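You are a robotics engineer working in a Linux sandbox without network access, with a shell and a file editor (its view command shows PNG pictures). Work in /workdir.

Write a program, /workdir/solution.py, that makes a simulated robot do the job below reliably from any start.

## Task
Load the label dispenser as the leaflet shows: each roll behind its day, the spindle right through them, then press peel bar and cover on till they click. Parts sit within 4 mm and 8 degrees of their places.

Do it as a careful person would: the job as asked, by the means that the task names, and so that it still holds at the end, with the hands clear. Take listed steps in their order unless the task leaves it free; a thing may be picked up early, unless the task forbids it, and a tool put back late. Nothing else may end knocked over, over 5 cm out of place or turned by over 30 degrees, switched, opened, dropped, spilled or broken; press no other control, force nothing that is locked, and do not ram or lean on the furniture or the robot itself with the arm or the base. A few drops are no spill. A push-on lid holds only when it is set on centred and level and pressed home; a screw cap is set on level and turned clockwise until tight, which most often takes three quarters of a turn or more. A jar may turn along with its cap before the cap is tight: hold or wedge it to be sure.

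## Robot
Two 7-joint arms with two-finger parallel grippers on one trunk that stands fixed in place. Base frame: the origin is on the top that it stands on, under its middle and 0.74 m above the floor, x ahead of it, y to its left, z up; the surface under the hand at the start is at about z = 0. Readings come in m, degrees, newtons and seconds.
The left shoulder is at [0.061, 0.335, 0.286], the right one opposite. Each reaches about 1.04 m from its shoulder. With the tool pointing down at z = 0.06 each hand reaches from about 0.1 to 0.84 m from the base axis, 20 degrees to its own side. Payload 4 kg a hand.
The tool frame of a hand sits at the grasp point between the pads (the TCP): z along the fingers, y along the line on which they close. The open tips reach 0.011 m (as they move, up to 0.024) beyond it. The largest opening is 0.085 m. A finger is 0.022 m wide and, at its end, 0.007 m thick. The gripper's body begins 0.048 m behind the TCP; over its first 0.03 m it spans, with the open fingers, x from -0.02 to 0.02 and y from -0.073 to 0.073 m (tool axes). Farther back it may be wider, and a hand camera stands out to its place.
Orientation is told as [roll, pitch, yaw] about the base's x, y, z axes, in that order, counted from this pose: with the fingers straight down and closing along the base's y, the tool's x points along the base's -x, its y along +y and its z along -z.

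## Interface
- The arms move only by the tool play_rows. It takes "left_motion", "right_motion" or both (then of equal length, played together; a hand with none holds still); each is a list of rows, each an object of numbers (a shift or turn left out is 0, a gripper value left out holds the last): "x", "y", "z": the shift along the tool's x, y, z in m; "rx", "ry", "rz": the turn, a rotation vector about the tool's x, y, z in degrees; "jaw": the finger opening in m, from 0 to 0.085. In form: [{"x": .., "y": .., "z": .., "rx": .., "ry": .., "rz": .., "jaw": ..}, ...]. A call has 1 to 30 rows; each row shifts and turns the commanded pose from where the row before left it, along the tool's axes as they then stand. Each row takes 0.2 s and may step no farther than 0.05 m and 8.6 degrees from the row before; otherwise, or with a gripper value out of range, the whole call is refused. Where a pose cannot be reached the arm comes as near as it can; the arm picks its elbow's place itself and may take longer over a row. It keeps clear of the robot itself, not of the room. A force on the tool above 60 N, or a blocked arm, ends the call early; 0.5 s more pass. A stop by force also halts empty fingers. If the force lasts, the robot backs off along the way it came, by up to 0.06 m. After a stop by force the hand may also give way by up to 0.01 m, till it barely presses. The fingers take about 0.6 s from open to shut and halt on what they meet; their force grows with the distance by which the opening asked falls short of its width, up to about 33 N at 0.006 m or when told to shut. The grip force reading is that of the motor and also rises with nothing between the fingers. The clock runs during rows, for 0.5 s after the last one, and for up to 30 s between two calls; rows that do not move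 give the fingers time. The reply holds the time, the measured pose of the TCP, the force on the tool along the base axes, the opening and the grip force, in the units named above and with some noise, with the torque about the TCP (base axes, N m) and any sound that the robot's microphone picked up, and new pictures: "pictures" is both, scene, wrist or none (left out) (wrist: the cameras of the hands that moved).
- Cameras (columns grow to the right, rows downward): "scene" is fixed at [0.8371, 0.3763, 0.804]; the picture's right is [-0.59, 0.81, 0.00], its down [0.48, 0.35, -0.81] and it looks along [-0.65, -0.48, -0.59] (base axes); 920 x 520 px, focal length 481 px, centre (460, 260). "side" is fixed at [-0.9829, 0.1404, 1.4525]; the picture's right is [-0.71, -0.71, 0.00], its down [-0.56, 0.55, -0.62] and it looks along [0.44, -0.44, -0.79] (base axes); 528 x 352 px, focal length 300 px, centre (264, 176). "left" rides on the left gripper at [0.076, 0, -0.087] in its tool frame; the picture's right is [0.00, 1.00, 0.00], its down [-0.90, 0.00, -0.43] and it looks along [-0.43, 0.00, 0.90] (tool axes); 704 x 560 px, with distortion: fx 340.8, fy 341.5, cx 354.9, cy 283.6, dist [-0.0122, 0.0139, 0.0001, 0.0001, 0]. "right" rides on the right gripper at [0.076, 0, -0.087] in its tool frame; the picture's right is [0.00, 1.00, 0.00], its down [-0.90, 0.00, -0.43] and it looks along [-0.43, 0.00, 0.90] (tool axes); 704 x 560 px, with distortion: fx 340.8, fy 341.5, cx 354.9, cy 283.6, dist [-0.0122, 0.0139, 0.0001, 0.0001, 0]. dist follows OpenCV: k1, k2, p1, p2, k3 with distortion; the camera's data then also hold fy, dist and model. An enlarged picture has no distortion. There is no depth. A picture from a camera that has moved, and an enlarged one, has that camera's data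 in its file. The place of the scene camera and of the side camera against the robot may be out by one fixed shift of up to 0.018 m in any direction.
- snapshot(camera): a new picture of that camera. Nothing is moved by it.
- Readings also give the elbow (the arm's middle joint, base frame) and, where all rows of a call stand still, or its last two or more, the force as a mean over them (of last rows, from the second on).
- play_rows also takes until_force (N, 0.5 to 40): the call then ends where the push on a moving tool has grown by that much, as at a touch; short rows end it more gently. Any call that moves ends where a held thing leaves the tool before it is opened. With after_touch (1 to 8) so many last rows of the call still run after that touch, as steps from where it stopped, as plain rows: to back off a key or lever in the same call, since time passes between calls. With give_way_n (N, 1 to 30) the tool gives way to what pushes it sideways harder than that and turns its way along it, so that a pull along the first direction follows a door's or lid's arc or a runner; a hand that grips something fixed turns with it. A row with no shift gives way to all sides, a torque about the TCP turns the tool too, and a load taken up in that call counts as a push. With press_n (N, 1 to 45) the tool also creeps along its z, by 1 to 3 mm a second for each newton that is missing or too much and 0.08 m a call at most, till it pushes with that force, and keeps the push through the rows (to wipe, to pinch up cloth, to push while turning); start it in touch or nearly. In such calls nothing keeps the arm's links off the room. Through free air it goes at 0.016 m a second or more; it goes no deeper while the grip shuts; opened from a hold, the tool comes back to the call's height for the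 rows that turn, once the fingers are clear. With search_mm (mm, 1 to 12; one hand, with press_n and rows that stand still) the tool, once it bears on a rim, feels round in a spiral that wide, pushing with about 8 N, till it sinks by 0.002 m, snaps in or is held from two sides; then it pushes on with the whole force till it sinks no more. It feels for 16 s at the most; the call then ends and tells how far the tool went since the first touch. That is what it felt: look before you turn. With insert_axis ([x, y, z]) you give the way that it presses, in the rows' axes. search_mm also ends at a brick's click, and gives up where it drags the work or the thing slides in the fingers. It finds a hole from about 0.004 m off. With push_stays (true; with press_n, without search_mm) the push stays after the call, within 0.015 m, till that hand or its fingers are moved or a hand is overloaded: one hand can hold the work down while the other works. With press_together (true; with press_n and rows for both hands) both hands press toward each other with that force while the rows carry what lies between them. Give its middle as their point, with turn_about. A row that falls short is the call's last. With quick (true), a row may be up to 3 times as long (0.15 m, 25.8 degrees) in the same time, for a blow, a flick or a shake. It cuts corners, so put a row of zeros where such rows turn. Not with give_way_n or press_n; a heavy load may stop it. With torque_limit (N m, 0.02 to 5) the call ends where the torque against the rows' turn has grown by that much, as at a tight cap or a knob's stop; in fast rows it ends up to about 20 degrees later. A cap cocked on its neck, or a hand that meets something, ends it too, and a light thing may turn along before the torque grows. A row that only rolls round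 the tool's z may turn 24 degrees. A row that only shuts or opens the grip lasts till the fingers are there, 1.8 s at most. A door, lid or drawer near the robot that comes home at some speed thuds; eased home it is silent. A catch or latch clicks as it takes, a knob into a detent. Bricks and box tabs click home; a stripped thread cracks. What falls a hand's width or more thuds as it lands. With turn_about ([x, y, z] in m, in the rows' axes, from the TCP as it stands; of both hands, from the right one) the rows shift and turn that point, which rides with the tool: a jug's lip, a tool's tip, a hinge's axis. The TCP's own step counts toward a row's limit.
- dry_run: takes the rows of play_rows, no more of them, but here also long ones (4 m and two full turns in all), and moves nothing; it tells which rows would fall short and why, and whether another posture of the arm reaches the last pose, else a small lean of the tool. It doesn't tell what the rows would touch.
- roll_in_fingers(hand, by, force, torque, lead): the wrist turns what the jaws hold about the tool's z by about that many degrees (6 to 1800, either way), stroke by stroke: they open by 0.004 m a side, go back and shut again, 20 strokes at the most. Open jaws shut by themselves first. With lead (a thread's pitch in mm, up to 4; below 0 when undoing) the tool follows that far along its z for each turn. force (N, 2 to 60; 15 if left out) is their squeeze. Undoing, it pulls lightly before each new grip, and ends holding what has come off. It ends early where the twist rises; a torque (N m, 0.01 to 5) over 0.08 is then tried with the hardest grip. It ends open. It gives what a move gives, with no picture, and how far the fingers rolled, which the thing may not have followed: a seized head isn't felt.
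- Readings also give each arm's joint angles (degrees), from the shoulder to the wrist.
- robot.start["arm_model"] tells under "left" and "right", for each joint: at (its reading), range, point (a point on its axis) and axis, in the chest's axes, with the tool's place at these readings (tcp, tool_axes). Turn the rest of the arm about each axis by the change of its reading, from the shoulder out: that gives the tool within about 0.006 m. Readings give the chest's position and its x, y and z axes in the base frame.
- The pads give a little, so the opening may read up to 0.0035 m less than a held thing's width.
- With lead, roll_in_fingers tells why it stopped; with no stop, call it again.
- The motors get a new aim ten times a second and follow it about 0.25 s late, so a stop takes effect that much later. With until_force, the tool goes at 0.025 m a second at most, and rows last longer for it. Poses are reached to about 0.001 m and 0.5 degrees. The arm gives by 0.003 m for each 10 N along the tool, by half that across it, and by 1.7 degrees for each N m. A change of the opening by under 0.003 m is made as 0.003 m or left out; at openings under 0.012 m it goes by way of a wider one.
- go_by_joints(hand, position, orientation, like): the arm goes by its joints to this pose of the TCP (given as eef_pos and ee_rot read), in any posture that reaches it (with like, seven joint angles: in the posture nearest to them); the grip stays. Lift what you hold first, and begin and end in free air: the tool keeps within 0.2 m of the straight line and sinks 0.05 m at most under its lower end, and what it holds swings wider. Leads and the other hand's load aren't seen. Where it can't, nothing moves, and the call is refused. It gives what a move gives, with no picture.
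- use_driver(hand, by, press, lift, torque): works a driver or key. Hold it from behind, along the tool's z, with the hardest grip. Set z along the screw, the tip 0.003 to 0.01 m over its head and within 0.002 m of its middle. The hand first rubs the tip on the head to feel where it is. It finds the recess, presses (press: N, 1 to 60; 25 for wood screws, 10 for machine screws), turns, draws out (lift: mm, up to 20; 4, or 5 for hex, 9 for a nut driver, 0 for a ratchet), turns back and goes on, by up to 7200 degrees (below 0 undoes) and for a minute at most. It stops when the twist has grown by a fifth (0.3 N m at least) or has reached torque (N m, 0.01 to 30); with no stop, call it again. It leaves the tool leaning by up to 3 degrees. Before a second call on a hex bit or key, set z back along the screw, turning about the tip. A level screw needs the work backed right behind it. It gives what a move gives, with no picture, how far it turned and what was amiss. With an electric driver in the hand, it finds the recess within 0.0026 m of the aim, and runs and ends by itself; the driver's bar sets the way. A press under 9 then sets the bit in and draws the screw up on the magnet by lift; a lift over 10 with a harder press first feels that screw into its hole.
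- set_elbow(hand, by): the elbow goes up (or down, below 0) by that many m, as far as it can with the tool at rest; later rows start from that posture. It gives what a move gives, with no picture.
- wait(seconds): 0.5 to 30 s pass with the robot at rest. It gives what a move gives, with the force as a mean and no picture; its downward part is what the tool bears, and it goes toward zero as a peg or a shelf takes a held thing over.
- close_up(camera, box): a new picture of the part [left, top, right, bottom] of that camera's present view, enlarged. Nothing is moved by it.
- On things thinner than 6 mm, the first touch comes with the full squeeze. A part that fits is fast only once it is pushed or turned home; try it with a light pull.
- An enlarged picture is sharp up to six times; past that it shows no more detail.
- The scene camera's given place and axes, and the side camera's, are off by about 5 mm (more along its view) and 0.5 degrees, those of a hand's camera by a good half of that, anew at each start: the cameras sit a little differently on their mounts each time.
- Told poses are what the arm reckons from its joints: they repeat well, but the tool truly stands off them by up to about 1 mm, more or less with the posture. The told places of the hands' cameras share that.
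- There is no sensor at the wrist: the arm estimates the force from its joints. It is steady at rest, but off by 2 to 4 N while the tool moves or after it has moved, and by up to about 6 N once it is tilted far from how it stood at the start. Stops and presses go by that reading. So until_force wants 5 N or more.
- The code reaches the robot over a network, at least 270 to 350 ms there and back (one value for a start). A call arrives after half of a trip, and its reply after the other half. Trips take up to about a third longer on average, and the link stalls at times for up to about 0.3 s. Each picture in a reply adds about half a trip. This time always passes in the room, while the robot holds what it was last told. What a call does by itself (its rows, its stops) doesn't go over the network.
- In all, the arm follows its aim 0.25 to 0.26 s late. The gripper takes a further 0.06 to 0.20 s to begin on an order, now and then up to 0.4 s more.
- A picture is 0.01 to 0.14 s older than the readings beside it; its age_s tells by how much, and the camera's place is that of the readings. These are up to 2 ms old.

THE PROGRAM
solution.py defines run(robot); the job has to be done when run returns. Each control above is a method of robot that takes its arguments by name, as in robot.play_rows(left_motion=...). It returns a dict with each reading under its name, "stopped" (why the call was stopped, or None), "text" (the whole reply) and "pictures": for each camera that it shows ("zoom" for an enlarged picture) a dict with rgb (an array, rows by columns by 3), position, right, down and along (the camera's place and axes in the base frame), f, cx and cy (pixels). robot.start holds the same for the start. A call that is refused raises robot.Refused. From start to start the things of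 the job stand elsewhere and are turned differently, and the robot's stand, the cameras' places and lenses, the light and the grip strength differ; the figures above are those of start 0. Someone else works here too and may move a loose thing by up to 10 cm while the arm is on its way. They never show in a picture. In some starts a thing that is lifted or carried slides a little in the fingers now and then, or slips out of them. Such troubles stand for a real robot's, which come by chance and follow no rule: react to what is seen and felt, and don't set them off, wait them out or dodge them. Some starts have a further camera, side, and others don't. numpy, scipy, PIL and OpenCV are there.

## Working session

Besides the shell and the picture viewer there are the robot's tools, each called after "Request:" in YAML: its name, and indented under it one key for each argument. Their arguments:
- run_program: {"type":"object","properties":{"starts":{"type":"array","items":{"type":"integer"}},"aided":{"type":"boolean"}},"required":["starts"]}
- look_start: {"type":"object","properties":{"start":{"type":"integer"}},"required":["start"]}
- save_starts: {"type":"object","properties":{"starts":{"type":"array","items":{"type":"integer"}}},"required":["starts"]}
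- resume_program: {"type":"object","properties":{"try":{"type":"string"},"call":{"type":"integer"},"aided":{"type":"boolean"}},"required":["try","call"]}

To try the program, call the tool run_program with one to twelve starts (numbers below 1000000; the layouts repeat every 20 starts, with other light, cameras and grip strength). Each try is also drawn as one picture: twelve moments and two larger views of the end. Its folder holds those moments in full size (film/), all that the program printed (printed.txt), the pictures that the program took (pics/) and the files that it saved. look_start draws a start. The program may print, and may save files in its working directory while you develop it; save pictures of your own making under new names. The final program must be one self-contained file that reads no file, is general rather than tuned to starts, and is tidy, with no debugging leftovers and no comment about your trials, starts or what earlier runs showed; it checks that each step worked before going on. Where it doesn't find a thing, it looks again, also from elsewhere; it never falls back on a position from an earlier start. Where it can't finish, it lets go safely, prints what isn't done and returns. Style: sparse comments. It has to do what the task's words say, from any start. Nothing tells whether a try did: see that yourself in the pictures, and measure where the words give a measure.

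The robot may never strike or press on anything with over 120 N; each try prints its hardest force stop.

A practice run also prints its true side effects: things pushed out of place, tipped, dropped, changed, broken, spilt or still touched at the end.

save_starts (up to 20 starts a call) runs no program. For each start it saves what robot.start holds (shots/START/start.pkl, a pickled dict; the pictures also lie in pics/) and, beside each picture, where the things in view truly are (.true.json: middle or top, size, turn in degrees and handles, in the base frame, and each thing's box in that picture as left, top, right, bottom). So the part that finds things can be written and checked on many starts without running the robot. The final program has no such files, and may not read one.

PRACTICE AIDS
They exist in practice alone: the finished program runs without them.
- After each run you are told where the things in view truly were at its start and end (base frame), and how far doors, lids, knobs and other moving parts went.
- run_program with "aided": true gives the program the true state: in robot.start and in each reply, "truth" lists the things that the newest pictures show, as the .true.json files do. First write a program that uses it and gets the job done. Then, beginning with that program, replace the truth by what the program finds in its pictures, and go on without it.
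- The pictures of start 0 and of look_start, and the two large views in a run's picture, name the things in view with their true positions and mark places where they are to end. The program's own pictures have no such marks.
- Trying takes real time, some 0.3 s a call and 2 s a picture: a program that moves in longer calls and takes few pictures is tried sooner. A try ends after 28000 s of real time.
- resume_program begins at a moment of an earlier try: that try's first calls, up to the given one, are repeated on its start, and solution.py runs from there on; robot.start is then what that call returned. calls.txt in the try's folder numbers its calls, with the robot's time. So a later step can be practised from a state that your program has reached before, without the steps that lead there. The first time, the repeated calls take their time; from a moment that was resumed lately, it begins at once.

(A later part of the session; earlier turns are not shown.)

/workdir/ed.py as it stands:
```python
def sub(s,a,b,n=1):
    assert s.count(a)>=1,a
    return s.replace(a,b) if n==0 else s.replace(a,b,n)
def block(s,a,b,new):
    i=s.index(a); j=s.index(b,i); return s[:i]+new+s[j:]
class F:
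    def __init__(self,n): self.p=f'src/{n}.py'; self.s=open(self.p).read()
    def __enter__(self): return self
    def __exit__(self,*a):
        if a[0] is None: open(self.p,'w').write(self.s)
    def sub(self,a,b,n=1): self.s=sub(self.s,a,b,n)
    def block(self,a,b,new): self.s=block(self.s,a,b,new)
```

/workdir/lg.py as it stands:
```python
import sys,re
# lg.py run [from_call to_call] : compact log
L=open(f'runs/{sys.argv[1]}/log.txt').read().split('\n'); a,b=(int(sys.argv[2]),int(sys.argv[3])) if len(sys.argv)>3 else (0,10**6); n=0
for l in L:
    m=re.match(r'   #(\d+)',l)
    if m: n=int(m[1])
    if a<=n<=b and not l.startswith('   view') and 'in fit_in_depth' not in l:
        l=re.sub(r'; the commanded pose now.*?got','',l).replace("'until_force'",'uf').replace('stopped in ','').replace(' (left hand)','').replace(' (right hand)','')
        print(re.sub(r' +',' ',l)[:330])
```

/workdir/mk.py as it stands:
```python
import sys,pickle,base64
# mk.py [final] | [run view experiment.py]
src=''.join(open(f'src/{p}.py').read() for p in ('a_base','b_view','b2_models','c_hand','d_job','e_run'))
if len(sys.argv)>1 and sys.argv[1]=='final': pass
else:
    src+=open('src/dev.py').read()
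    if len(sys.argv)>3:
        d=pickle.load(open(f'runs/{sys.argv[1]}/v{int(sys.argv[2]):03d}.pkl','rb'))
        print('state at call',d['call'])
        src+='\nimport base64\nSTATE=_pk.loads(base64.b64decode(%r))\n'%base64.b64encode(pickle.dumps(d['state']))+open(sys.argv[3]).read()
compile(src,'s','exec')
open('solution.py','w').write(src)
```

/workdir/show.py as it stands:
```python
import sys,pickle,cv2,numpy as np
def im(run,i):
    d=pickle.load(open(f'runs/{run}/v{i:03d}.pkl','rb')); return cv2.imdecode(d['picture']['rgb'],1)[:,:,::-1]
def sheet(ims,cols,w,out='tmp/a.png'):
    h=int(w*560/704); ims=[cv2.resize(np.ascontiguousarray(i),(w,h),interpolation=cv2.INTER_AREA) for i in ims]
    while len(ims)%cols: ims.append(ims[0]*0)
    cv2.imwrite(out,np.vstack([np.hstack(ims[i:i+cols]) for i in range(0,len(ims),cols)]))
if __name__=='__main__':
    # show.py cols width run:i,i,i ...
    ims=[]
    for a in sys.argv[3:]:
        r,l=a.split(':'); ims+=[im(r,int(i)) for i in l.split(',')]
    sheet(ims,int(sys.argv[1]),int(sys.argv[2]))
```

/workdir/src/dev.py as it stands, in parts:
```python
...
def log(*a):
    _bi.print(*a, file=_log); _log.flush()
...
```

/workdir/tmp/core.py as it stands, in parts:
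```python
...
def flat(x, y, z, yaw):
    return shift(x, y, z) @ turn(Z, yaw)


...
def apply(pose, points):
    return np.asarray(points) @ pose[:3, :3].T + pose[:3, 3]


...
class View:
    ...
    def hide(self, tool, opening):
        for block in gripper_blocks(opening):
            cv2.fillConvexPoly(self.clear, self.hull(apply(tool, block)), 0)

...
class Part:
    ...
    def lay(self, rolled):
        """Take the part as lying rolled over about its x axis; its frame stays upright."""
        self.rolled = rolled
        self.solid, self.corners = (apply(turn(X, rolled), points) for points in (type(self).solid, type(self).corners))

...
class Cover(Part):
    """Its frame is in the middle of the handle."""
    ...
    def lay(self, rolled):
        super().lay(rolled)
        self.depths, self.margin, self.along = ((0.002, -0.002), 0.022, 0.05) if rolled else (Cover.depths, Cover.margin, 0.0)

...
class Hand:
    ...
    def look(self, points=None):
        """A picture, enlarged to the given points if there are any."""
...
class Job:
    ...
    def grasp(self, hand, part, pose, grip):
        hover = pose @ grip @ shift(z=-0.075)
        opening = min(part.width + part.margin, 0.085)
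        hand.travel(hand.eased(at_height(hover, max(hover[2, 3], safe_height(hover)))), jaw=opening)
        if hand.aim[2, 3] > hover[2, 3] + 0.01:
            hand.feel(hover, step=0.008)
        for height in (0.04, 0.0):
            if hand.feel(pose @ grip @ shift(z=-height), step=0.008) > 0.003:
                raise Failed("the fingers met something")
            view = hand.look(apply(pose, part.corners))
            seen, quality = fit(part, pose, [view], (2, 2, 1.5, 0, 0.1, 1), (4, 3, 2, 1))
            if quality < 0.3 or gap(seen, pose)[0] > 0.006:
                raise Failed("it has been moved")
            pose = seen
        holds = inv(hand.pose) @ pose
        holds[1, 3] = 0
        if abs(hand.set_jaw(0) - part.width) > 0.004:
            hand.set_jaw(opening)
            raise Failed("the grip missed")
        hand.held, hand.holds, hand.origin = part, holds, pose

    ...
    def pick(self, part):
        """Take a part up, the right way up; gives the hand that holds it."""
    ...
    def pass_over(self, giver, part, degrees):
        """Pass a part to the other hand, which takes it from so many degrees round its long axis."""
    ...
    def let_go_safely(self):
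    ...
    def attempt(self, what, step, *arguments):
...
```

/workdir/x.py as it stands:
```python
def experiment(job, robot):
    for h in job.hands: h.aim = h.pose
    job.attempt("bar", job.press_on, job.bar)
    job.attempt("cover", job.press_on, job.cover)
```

View /workdir/tmp/a.png

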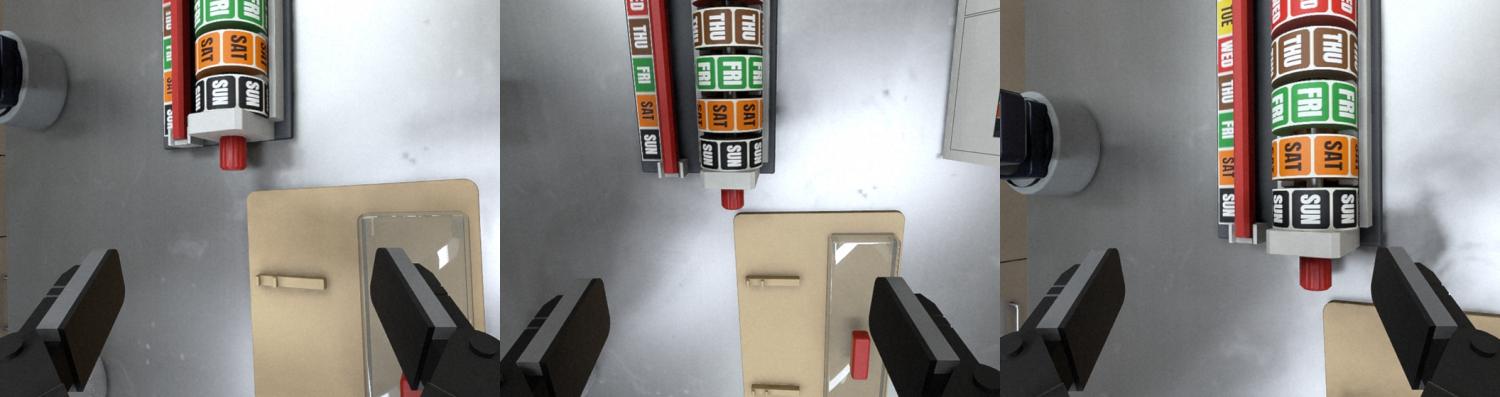

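```bash
cd /workdir && sed -n 246,268p runs/026_start9/calls.txt | tr '\n' ';'; echo; sed -n 246,268p runs/024_start9/calls.txt | tr '\n' ';'; python3 mk.py 020_start0 103 x.py; python3 lg.py 020_start0 285 330 | cut -c1-200 | head -40
```

```text
246 458.6 s play_rows;247 460.8 s play_rows;248 461.1 s snapshot;249 464.2 s play_rows;250 464.6 s close_up;251 467.0 s play_rows;252 467.3 s close_up;253 470.0 s play_rows;254 472.2 s play_rows;255 472.5 s close_up;256 475.1 s play_rows;257 475.4 s snapshot;258 477.0 s play_rows;259 478.7 s play_rows;260 480.3 s play_rows;261 484.3 s play_rows;262 485.4 s play_rows;263 486.8 s play_rows;264 489.0 s play_rows;265 489.3 s close_up;266 489.8 s snapshot;267 490.3 s snapshot;268 494.4 s play_rows;
246 458.6 s play_rows;247 460.8 s play_rows;248 461.1 s snapshot;249 461.6 s snapshot;250 464.7 s play_rows;251 465.0 s close_up;252 467.4 s play_rows;253 467.7 s close_up;254 470.4 s play_rows;255 472.6 s play_rows;256 472.9 s close_up;257 475.5 s play_rows;258 475.8 s snapshot;259 477.2 s play_rows;260 478.6 s play_rows;261 480.3 s play_rows;262 482.6 s play_rows;263 486.6 s play_rows;264 488.4 s play_rows;265 488.7 s snapshot;266 490.2 s play_rows;267 491.9 s play_rows;268 493.5 s play_rows;state at call 483
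 #285 t=531 r [ 282. -396.5 48.6] [-3.6, 1.1, -89.3] F[-1.4, 0.1, -2.4] w19.3 j-10 25 7 141 -11 16 119 
 #286 t=533 r [ 283.3 -382.7 47. ] [-3.6, 1.0, -89.3] {uf: 7} F[-1.4, 1.0, -2.9] w19.3 j-8 26 7 142 -12 15 117 row 5: TOUCH
 #287 t=534 r [ 281.9 -382.5 48.4] [-3.9, 1.2, -89.3] F[-0.9, -0.1, -3.1] w19.3 j-8 25 7 142 -11 16 117 
 #288 t=535 r [ 282.1 -381.6 48. ] [-3.9, 1.2, -89.3] {uf: 7} F[-0.3, 0.4, -2.5] w19.3 j-8 25 7 142 -11 16 116 row 2: TOUCH
 #289 t=536 r [ 283.2 -381.5 48.7] [-3.9, 1.2, -89.2] F[-1.2, -0.8, -2.7] w19.3 j-7 25 7 142 -11 16 116 
 #290 t=537 r [ 283.2 -381.5 48.6] [-3.9, 1.2, -89.3] {uf: 7} F[-0.3, -0.3, -2.4] w19.3 j-8 25 7 142 -11 16 116 row 2: TOUCH
 #291 t=539 r [ 283.1 -393.5 48.5] [-4.1, 1.4, -89.3] F[0.7, 1.3, -2.6] w19.3 j-10 26 7 141 -10 17 118 
 #292 t=540 r [ 282.4 -393.2 48.9] [-4.0, 0.1, -88.3] F[1.6, 1.3, -2.1] w19.3 j-8 25 8 141 -9 16 116 
 #293 t=542 r [ 283.7 -379.4 48.3] [-4.0, 0.1, -88.2] {uf: 7} F[0.0, -0.1, -2.8] w19.3 j-5 25 8 142 -9 16 114 row 5: TOUCH
 #294 t=543 r [ 285.4 -380. 49.3] [-4.0, -0.1, -88.7] F[-1.1, 1.1, -2.5] w19.3 j-4 25 9 141 -9 16 113 
 #295 t=544 r [ 285.3 -379.6 48.9] [-4.0, -0.1, -88.8] {uf: 7} F[-0.7, -0.4, -1.7] w19.3 j-4 25 8 141 -9 16 113 row 2: TOUCH
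 #296 t=545 r [ 285.5 -379.5 48.2] [-3.5, -0.1, -88.2] F[0.2, -0.1, -2.0] w19.3 j-5 25 8 142 -9 15 114 
 #297 t=546 r [ 286.2 -378.3 49. ] [-3.6, -0.1, -88.2] {uf: 7} F[-0.3, -0.9, -1.9] w19.3 j-4 25 8 142 -9 16 113 row 2: TOUCH
 #298 t=548 r [ 282.9 -390.7 47.6] [-3.8, 0.1, -88.7] F[1.2, -0.3, -1.8] w19.3 j-8 26 8 142 -9 16 115 
 #299 t=549 r [ 282.4 -391.2 47.6] [-3.9, 0.7, -88.7] F[0.9, -0.1, -2.2] w19.3 j-9 26 7 141 -9 16 116 
 #300 t=551 r [ 283.3 -377.5 47.3] [-4.1, 0.8, -88.7] {uf: 7} F[-1.0, 0.7, -2.9] w19.3 j-6 26 6 142 -9 16 113 row 5: TOUCH
 #301 t=552 r [ 285. -377.6 45.7] [-4.1, 0.5, -88.7] F[-1.8, 0.1, -0.8] w19.3 j-6 26 7 141 -9 16 113 
 #302 t=553 r [ 286.1 -375.1 45.7] [-4.1, 0.5, -88.7] {uf: 7} F[-1.0, 2.0, -1.6] w19.3 j-5 26 6 141 -9 16 112 row 3: TOUCH
 #303 t=554 r [ 285.1 -375.7 46.5] [-3.6, 0.6, -88.2] F[0.2, 2.4, -1.8] w19.3 j-6 26 6 142 -9 15 113 
 #304 t=555 r [ 285. -373.8 45.7] [-3.7, 0.6, -88.2] {uf: 7} F[0.2, 0.6, -2.3] w19.3 j-6 26 6 142 -9 15 113 row 3: TOUCH
 #305 t=557 r [ 283.2 -386. 48.9] [-3.6, 0.4, -88.7] F[0.6, 0.8, -3.4] w19.3 j-8 25 6 142 -8 16 114 
 #306 t=558 r [ 283.4 -385.6 49.7] [-3.8, -1.0, -88.7] F[-0.6, 0.5, -3.1] w19.3 j-4 25 9 142 -7 16 111 
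 #307 t=560 r [ 283.8 -371.3 49.4] [-3.9, -1.0, -88.7] {uf: 7} F[-0.3, -1.8, -2.1] w19.3 j-1 25 9 142 -7 15 108 row 5: TOUCH
 #308 t=561 r [ 285.5 -371.5 51.2] [-3.9, -1.0, -88.7] F[-1.3, -1.9, -3.3] w19.3 j-1 25 9 142 -7 16 108 
 #309 t=562 r [ 285.7 -371. 51.5] [-3.9, -1.0, -88.7] {uf: 7} F[0.8, -0.1, -2.0] w19.3 j-1 25 9 142 -7 16 108 row 2: TOUCH
 #310 t=563 r [ 285.2 -371. 51.1] [-4.0, -0.6, -88.4] F[0.0, 1.0, -1.9] w19.3 j-2 25 8 142 -7 16 109 
 #311 t=564 r [ 285.6 -369.1 51.2] [-4.0, -0.6, -88.3] {uf: 7} F[1.8, 0.5, -3.5] w19.3 j-1 25 8 142 -7 16 108 row 2: TOUCH
 #312 t=566 r [ 283. -381.3 48.4] [-4.0, -0.6, -88.3] F[-0.4, 0.8, -1.5] w19.3 j-5 25 8 142 -7 16 110 
 #313 t=567 r [ 282.5 -381.6 48.9] [-3.9, 1.3, -88.8] F[0.6, -0.3, -2.2] w19.3 j-9 25 5 142 -8 16 113 
 #314 t=569 r [ 283.7 -369.6 47.1] [-3.9, 1.2, -88.8] {uf: 7} F[-1.1, 0.1, -1.9] w19.3 j-7 26 4 142 -8 16 111 row 5: TOUCH
 #315 t=570 r [ 284.8 -369.6 43.4] [-3.7, 1.4, -88.2] F[-0.8, -0.2, -2.9] w19.3 j-8 26 3 142 -8 15 112 
 #316 t=571 r [ 284.6 -369. 43.2] [-3.8, 1.4, -88.2] {uf: 7} F[-1.9, -0.7, -3.9] w19.3 j-8 26 3 142 -8 15 111 row 2: TOUCH
 #317 t=572 r [ 285.8 -368.5 44.1] [-3.7, 1.2, -88.7] F[0.6, -0.4, -1.3] w19.3 j-7 26 4 142 -8 15 111 
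 #318 t=573 r [ 285.7 -368.6 43.9] [-3.8, 1.2, -88.7] {uf: 7} F[-0.1, -0.3, -3.6] w19.3 j-7 26 4 142 -8 15 110 row 2: TOUCH
 #319 t=575 r [ 285.7 -381. 42.8] [-4.0, 1.4, -88.3] F[-0.5, 1.5, -1.6] w19.3 j-10 27 3 141 -7 15 112 
 #320 t=576 r [ 280.6 -380.8 48. ] [-3.9, 0.0, -89.6] F[0.1, -0.6, -2.9] w19.3 j-7 25 6 142 -6 15 110 
 #321 t=578 r [ 280.2 -365.8 48.1] [-4.0, 0.0, -89.6] {uf: 7} F[0.6, -1.1, -1.4] w19.3 j-3 25 6 143 -7 15 107 row 5: TOUCH
 #322 t=579 r [ 280.3 -366.1 48.9] [-3.9, -0.2, -90.1] F[-0.3, 0.0, -1.3] w19.3 j-3 25 6 143 -7 15 106 
 #323 t=580 r [ 281.4 -364.8 48.8] [-3.9, -0.2, -90.1] {uf: 7} F[0.0, 1.0, -1.9] w19.3 j-3 25 6 143 -7 15 106 row 3: TOUCH
 #324 t=581 r [ 279.6 -364.3 48.2] [-4.0, -0.2, -90.1] F[0.2, 1.1, -2.4] w19.3 j-3 25 6 143 -7 15 106 
```

```bash
cd /workdir && grep -n "call 248" runs/020_start9/log.txt; cat > x.py <<'EOF'
def experiment(job, robot):
    for h in job.hands: h.aim = h.pose
    bar, cover = job.bar, job.cover
    hand = job.pick(bar)
    hand = job.pass_over(hand, bar, 90)
    log("width", hand.opening)
    job.let_go_safely()
    job.attempt("bar", job.press_on, bar)
    hand = job.pick(cover)
    cover.lay = lambda r: Cover.lay(cover, 180)
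    try:
        hand = job.pass_over(hand, cover, 180)
    finally:
        del cover.lay
    job.let_go_safely()
    job.attempt("cover", job.press_on, cover)
EOF
python3 mk.py 020_start9 68 x.py
```

```text
338:   view 68 (call 248)
state at call 248
```

Request:
resume_program:
  try: "020_start9"
  call: 248
  aided: true

```text
start 9: the program crashed; ended at 526 s after 30 calls; force stops 0; side effects: none; picture: runs/027_start9/film.png
truly, at the start (base frame, m): label dispenser middle [0.262, 0.038, 0.032], turned -102.0 degrees; monday label roll middle [0.237, 0.305, 0.034], turned 7.0 degrees; tuesday label roll middle [0.332, 0.231, 0.034], turned 7.0 degrees; wednesday label roll middle [0.313, 0.398, 0.034], turned 7.0 degrees; thursday label roll middle [0.244, 0.249, 0.034], turned 7.0 degrees; friday label roll middle [0.319, 0.342, 0.034], turned 7.0 degrees; saturday label roll middle [0.231, 0.36, 0.034], turned 7.0 degrees; sunday label roll middle [0.326, 0.287, 0.034], turned 7.0 degrees; roll spindle middle [0.304, -0.269, 0.021], turned -178.0 degrees; peel bar middle [0.338, -0.265, 0.023], turned -88.0 degrees; dispenser cover middle [0.405, -0.263, 0.025], turned -88.0 degrees; label dispenser leaflet middle [0.546, 0.143, 0.133], turned -86.0 degrees; parts rest middle [0.363, -0.264, 0.01], turned -88.0 degrees; roll board middle [0.28, 0.31, 0.007], turned -83.0 degrees
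truly, at the end (base frame, m): label dispenser middle [0.256, 0.029, 0.032], turned -90.0 degrees; monday label roll middle [0.283, 0.119, 0.035], turned 0.0 degrees; tuesday label roll middle [0.283, 0.089, 0.035], turned 0.0 degrees; wednesday label roll middle [0.283, 0.059, 0.035], turned 180.0 degrees; thursday label roll middle [0.283, 0.029, 0.035], turned 0.0 degrees; friday label roll middle [0.283, -0.001, 0.035], turned 180.0 degrees; saturday label roll middle [0.283, -0.031, 0.035], turned 0.0 degrees; sunday label roll middle [0.282, -0.061, 0.035], turned 180.0 degrees; roll spindle middle [0.283, 0.015, 0.034], turned 180.0 degrees; peel bar middle [0.367, 0.04, 0.006], turned 90.0 degrees; dispenser cover middle [0.405, -0.263, 0.025], turned -88.0 degrees; label dispenser leaflet middle [0.546, 0.143, 0.133], turned -86.0 degrees; roll board middle [0.286, 0.31, 0.007], turned -83.0 degrees; green t-shirt middle [0.392, -0.678, 0.044], its own corners (two of the hem, then the upper outer ends) [[0.297, -0.687, 0.005], [0.402, -0.658, 0.002], [0.311, -0.807, 0.012], [0.322, -0.618, 0.001]], the middle of its top edge [0.503, -0.71, 0.005], 12% lying open; parts rest middle [0.363, -0.264, 0.01], turned -88.0 degrees
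Traceback (most recent call last):
  File "solution.py", line 1618, in run
    experiment(job, robot)
    ~~~~~~~~~~^^^^^^^^^^^^
  File "solution.py", line 1634, in experiment
    job.let_go_safely()
    ~~~~~~~~~~~~~~~~~^^
  File "solution.py", line 1248, in let_go_safely
    hand.feel(shift(z=-0.002) @ down)
    ~~~~~~~~~^^^^^^^^^^^^^^^^^^^^^^^^
  File "solution.py", line 856, in feel
    if self.line(goal, step, force=force) or gap(self.aim, goal)[0] < 0.004:
       ~~~~~~~~~^^^^^^^^^^^^^^^^^^^^^^^^^
  File "solution.py", line 846, in line
    return self.play([between(self.aim, goal, (k + 1) / count) for k in range(count)], jaw, force)
           ~~~~~~~~~^^^^^^^^^^^^^^^^^^^^^^^^^^^^^^^^^^^^^^^^^^^^^^^^^^^^^^^^^^^^^^^^^^^^^^^^^^^^^^
  File "solution.py", line 834, in play
    raise Failed("it slipped out of the fingers")
<run_path>.Failed: it slipped out of the fingers
```

```bash
cd /workdir && python3 lg.py 027_start9 | cut -c1-220 | head -42; python3 show.py 3 500 027_start9:5,6,7
```

```text
 #2 t=465 r [ 414.1 -291.2 166.4] [-30.3, 20.9, -103.3] F[0.7, -0.7, -1.6] w85.1 j-12 37 -2 93 -18 80 100 
fit peel bar in inspect v[1]: [ 339. -264. 21.] yaw -87.04 tilt 1.03 q=1.00 moved [ 0.3 0.8 1.9 -0. 0.3 0.4]
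 #4 t=467 r [ 337.1 -294.1 187.7] [0.0, 25.3, -90.2] F[1.7, 0.9, -0.6] w85.1 j-25 11 -6 126 -28 54 127 
fit peel bar in inspect v[1, 2]: [ 338.4 -264.9 19.9] yaw -87.64 tilt -0.08 rolled 0 q=0.93
 #6 t=471 r [ 338.1 -234.4 108.9] [-0.1, 0.0, -88.0] F[3.4, -0.6, 0.0] w21.7 j21 17 3 130 -2 31 75 
 #7 t=473 r [ 336.9 -234.5 73.4] [-0.1, 0.1, -88.0] {uf: 7} F[3.5, 1.1, 0.2] w21.7 j20 23 2 133 -2 23 75 
fit peel bar in grasp v[3]: [ 338.4 -263.8 20.9] yaw -87.61 tilt -0.00 q=1.00 moved [-1.1 0.1 1. -0. 0. 0. ]
 #9 t=476 r [ 336.7 -233.5 34.3] [-0.1, 0.1, -88.0] {uf: 7} F[3.3, 1.2, -0.3] w21.7 j19 30 1 134 -2 14 75 
fit peel bar in grasp v[4]: [ 338.5 -263.6 21.4] yaw -87.62 tilt 0.01 q=1.00 moved [-0.2 0. 0.5 0. -0. -0. ]
 #11 t=478 r [ 336.9 -233.4 34.6] [0.0, 0.1, -88.0] F[3.0, 1.4, -0.4] w11.9 j19 30 1 134 -2 14 75 
 #12 t=479 r [ 338. -233.4 46.7] [0.0, 0.1, -88.0] F[1.9, -0.4, -0.1] w11.9 j19 28 1 134 -2 17 75 
 #13 t=481 r [ 336.6 -233.4 90.1] [0.0, 0.1, -88.0] F[1.1, -0.8, -1.9] w11.9 j20 20 1 132 -1 27 74 
 #14 t=483 r [ 336.7 -233.3 180.6] [-1.0, -0.2, -88.0] F[3.2, -0.3, 0.4] w11.9 j20 9 1 123 0 48 73 
 #15 t=486 r [ 3.318e+02 -2.000e-01 1.794e+02] [-1.0, -0.2, -88.0] F[3.6, -0.2, -2.6] w11.9 j46 24 -4 100 1 56 40 
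 #16 t=491 r [331.6 0. 179.9] [0.1, -0.1, 179.6] F[2.4, -0.2, -1.0] w11.9 j63 24 18 101 -9 55 -42 
 #17 t=494 r [332.8 -0.4 179.9] [-45.0, -0.2, 179.8] F[2.4, 0.4, -2.0] w11.9 j3 23 -23 131 -79 31 47 
fit peel bar in check_hold v[5]: [300.9 9.3 169. ] yaw 179.98 tilt 0.06 slid [ 1.3 0.2 -1.5 0. -0. -0.2]
 #19 t=500 l [278. 72.7 231.8] [26.3, -15.3, -177.3] F[0.7, -0.6, 1.2] w22.0 j18 9 -3 120 -35 57 -7 
 #20 t=502 l [278.1 47.7 206.6] [45.0, 0.0, 179.8] {uf: 7} F[1.8, 1.4, 0.4] w22.0 j3 10 -14 140 -74 41 47 
fit peel bar in grasp v[6]: [302.9 9.1 169.5] yaw 177.63 tilt -2.23 q=0.54 moved [-1.6 0.3 -0.6 0. 0. -3.4]
 #22 t=505 l [278.5 20.2 178.1] [44.7, 2.2, 177.7] {uf: 7} F[0.1, 0.0, 0.8] w22.0 j8 17 -17 141 -88 35 60 
fit peel bar in grasp v[7]: [302.9 9.7 170.2] yaw 177.64 tilt -2.23 q=0.49 moved [0. 0.1 0.8 0. 0. 0. ]
 #24 t=507 l [278.5 20.2 177.9] [44.7, 2.2, 177.7] F[0.6, 0.3, 0.8] w13.6 j8 17 -17 141 -88 34 61 
 #25 t=508 r [332.6 -0.4 179.9] [-44.9, -0.1, 179.8] F[2.2, 0.0, -1.1] w32.5 j3 23 -23 131 -79 31 47 
 #26 t=510 r [332.1 -56.9 236.2] [-44.9, -0.1, 179.7] F[1.7, -1.4, -0.9] w32.5 j-4 11 -18 129 -61 46 34 
 #27 t=515 r [ 448.2 -451.1 279.5] [-0.2, 0.0, -90.2] F[1.6, 0.7, -2.4] w85.1 j-23 15 -7 93 2 71 105 
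 #28 t=518 l [279.5 19. 178.8] [-0.1, 0.0, 179.9] F[-1.1, 1.3, 1.4] w13.6 j67 18 17 110 -6 51 -47 
width 0.0136
 #29 t=523 l [365.6 54.7 178.1] [-0.2, -0.3, 90.1] F[0.0, 0.3, 1.4] w13.6 j41 22 -1 104 1 53 47 
 #30 t=526 l [366. 54.7 134.9] [-0.2, -0.3, 90.2] {uf: 7} F[2.1, -0.1, 1.4] w0.0 j41 26 -1 107 1 45 46 row 10: the held thing left the tool (measured)
Traceback (most recent call last):
 File "solution.py", line 1618, in run
 experiment(job, robot)
 ~~~~~~~~~~^^^^^^^^^^^^
 File "solution.py", line 1634, in experiment
 job.let_go_safely()
 ~~~~~~~~~~~~~~~~~^^
 File "solution.py", line 1248, in let_go_safely
 hand.feel(shift(z=-0.002) @ down)
 ~~~~~~~~~^^^^^^^^^^^^^^^^^^^^^^^^
 File "solution.py", line 856, in feel
 if self.line(goal, step, force=force) or gap(self.aim, goal)[0] < 0.004:
```

View /workdir/tmp/a.png

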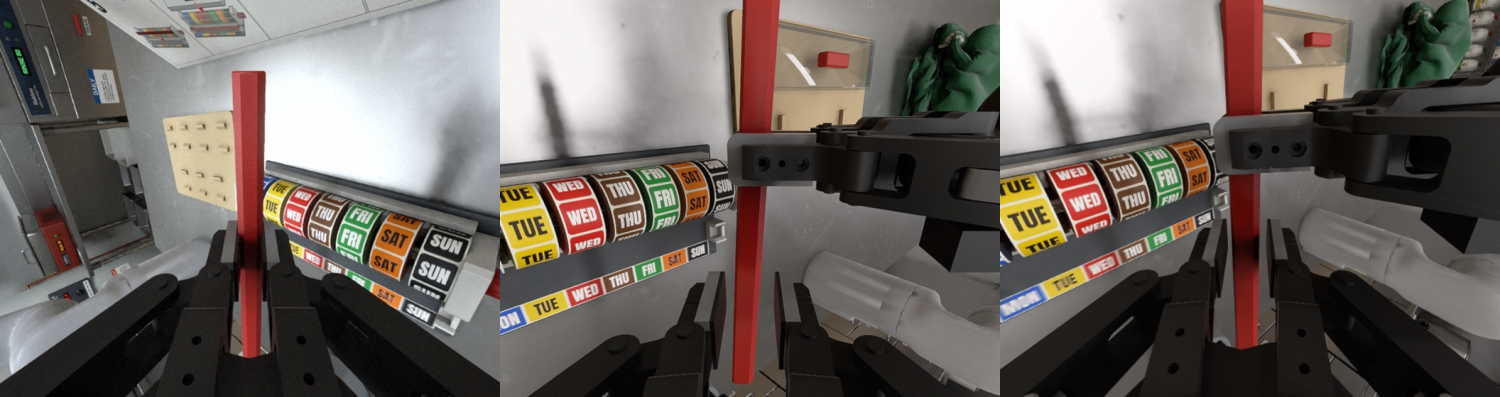

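```bash
cd /workdir && cat > tmp/p.py <<'EOF'
from ed import *
with F('d_job') as f:
    f.sub('''            view = hand.look(apply(pose, part.corners))
''','''            view = hand.look(apply(pose, part.corners))
            for other in self.hands:
                if other.held:
                    view.hide(other.pose, other.opening)
''')
EOF
PYTHONPATH=. python3 tmp/p.py; tail -2 runs/027_start9/calls.txt; cat > x.py <<'EOF'
def experiment(job, robot):
    for h in job.hands: h.aim = h.pose
    bar, cover = job.bar, job.cover
    for h in job.hands: h.held = None
    bar.pose = flat(0.366, 0.03, 0.02, 90)
    job.let_go_safely()
    job.attempt("bar", job.press_on, bar)
    def turn_over():
        hand = job.pick(cover)
        cover.lay = lambda r: Cover.lay(cover, 180)
        try:
            hand = job.pass_over(hand, cover, 180)
        finally:
            del cover.lay
        job.let_go_safely()
    job.attempt("turn", turn_over)
    job.attempt("cover", job.press_on, cover)
EOF
python3 mk.py 027_start9 7 x.py
```

```text
277 523.2 s play_rows
278 525.7 s play_rows
state at call 23
```

Request:
resume_program:
  try: "027_start9"
  call: 278
  aided: true

```text
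start 9: the program crashed; ended at 777 s after 119 calls; force stops 0; side effects: dots cover is still touched; picture: runs/028_start9/film.png
truly, at the start (base frame, m): label dispenser middle [0.262, 0.038, 0.032], turned -102.0 degrees; monday label roll middle [0.237, 0.305, 0.034], turned 7.0 degrees; tuesday label roll middle [0.332, 0.231, 0.034], turned 7.0 degrees; wednesday label roll middle [0.313, 0.398, 0.034], turned 7.0 degrees; thursday label roll middle [0.244, 0.249, 0.034], turned 7.0 degrees; friday label roll middle [0.319, 0.342, 0.034], turned 7.0 degrees; saturday label roll middle [0.231, 0.36, 0.034], turned 7.0 degrees; sunday label roll middle [0.326, 0.287, 0.034], turned 7.0 degrees; roll spindle middle [0.304, -0.269, 0.021], turned -178.0 degrees; peel bar middle [0.338, -0.265, 0.023], turned -88.0 degrees; dispenser cover middle [0.405, -0.263, 0.025], turned -88.0 degrees; label dispenser leaflet middle [0.546, 0.143, 0.133], turned -86.0 degrees; parts rest middle [0.363, -0.264, 0.01], turned -88.0 degrees; roll board middle [0.28, 0.31, 0.007], turned -83.0 degrees
truly, at the end (base frame, m): label dispenser middle [0.256, 0.029, 0.032], turned -90.0 degrees; monday label roll middle [0.283, 0.119, 0.035], turned 0.0 degrees; tuesday label roll middle [0.283, 0.089, 0.035], turned 0.0 degrees; wednesday label roll middle [0.283, 0.059, 0.035], turned 180.0 degrees; thursday label roll middle [0.283, 0.029, 0.035], turned 0.0 degrees; friday label roll middle [0.283, -0.001, 0.035], turned 180.0 degrees; saturday label roll middle [0.283, -0.031, 0.035], turned 0.0 degrees; sunday label roll middle [0.282, -0.061, 0.035], turned 180.0 degrees; peel bar middle [0.227, 0.03, 0.023], turned -90.0 degrees; dispenser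 cover middle [0.331, 0.008, 0.178], turned 179.0 degrees; label dispenser leaflet middle [0.546, 0.143, 0.133], turned -86.0 degrees; green t-shirt middle [0.391, -0.677, 0.043], its own corners (two of the hem, then the upper outer ends) [[0.297, -0.687, 0.005], [0.402, -0.658, 0.002], [0.312, -0.807, 0.012], [0.322, -0.618, 0.001]], the middle of its top edge [0.503, -0.71, 0.004], 12% lying open; parts rest middle [0.363, -0.264, 0.01], turned -88.0 degrees; roll board middle [0.286, 0.31, 0.007], turned -83.0 degrees
bar: it does not click
turn: the left arm did not get there
turn: row 3 steps farther than a row can; nothing moved
turn: row 3 steps farther than a row can; nothing moved
turn: row 3 steps farther than a row can; nothing moved
turn: row 3 steps farther than a row can; nothing moved
Traceback (most recent call last):
  File "solution.py", line 1621, in run
    experiment(job, robot)
    ~~~~~~~~~~^^^^^^^^^^^^
  File "solution.py", line 1646, in experiment
    job.attempt("turn", turn_over)
    ~~~~~~~~~~~^^^^^^^^^^^^^^^^^^^
  File "solution.py", line 1482, in attempt
    raise Failed(what)
<run_path>.Failed: turn
```

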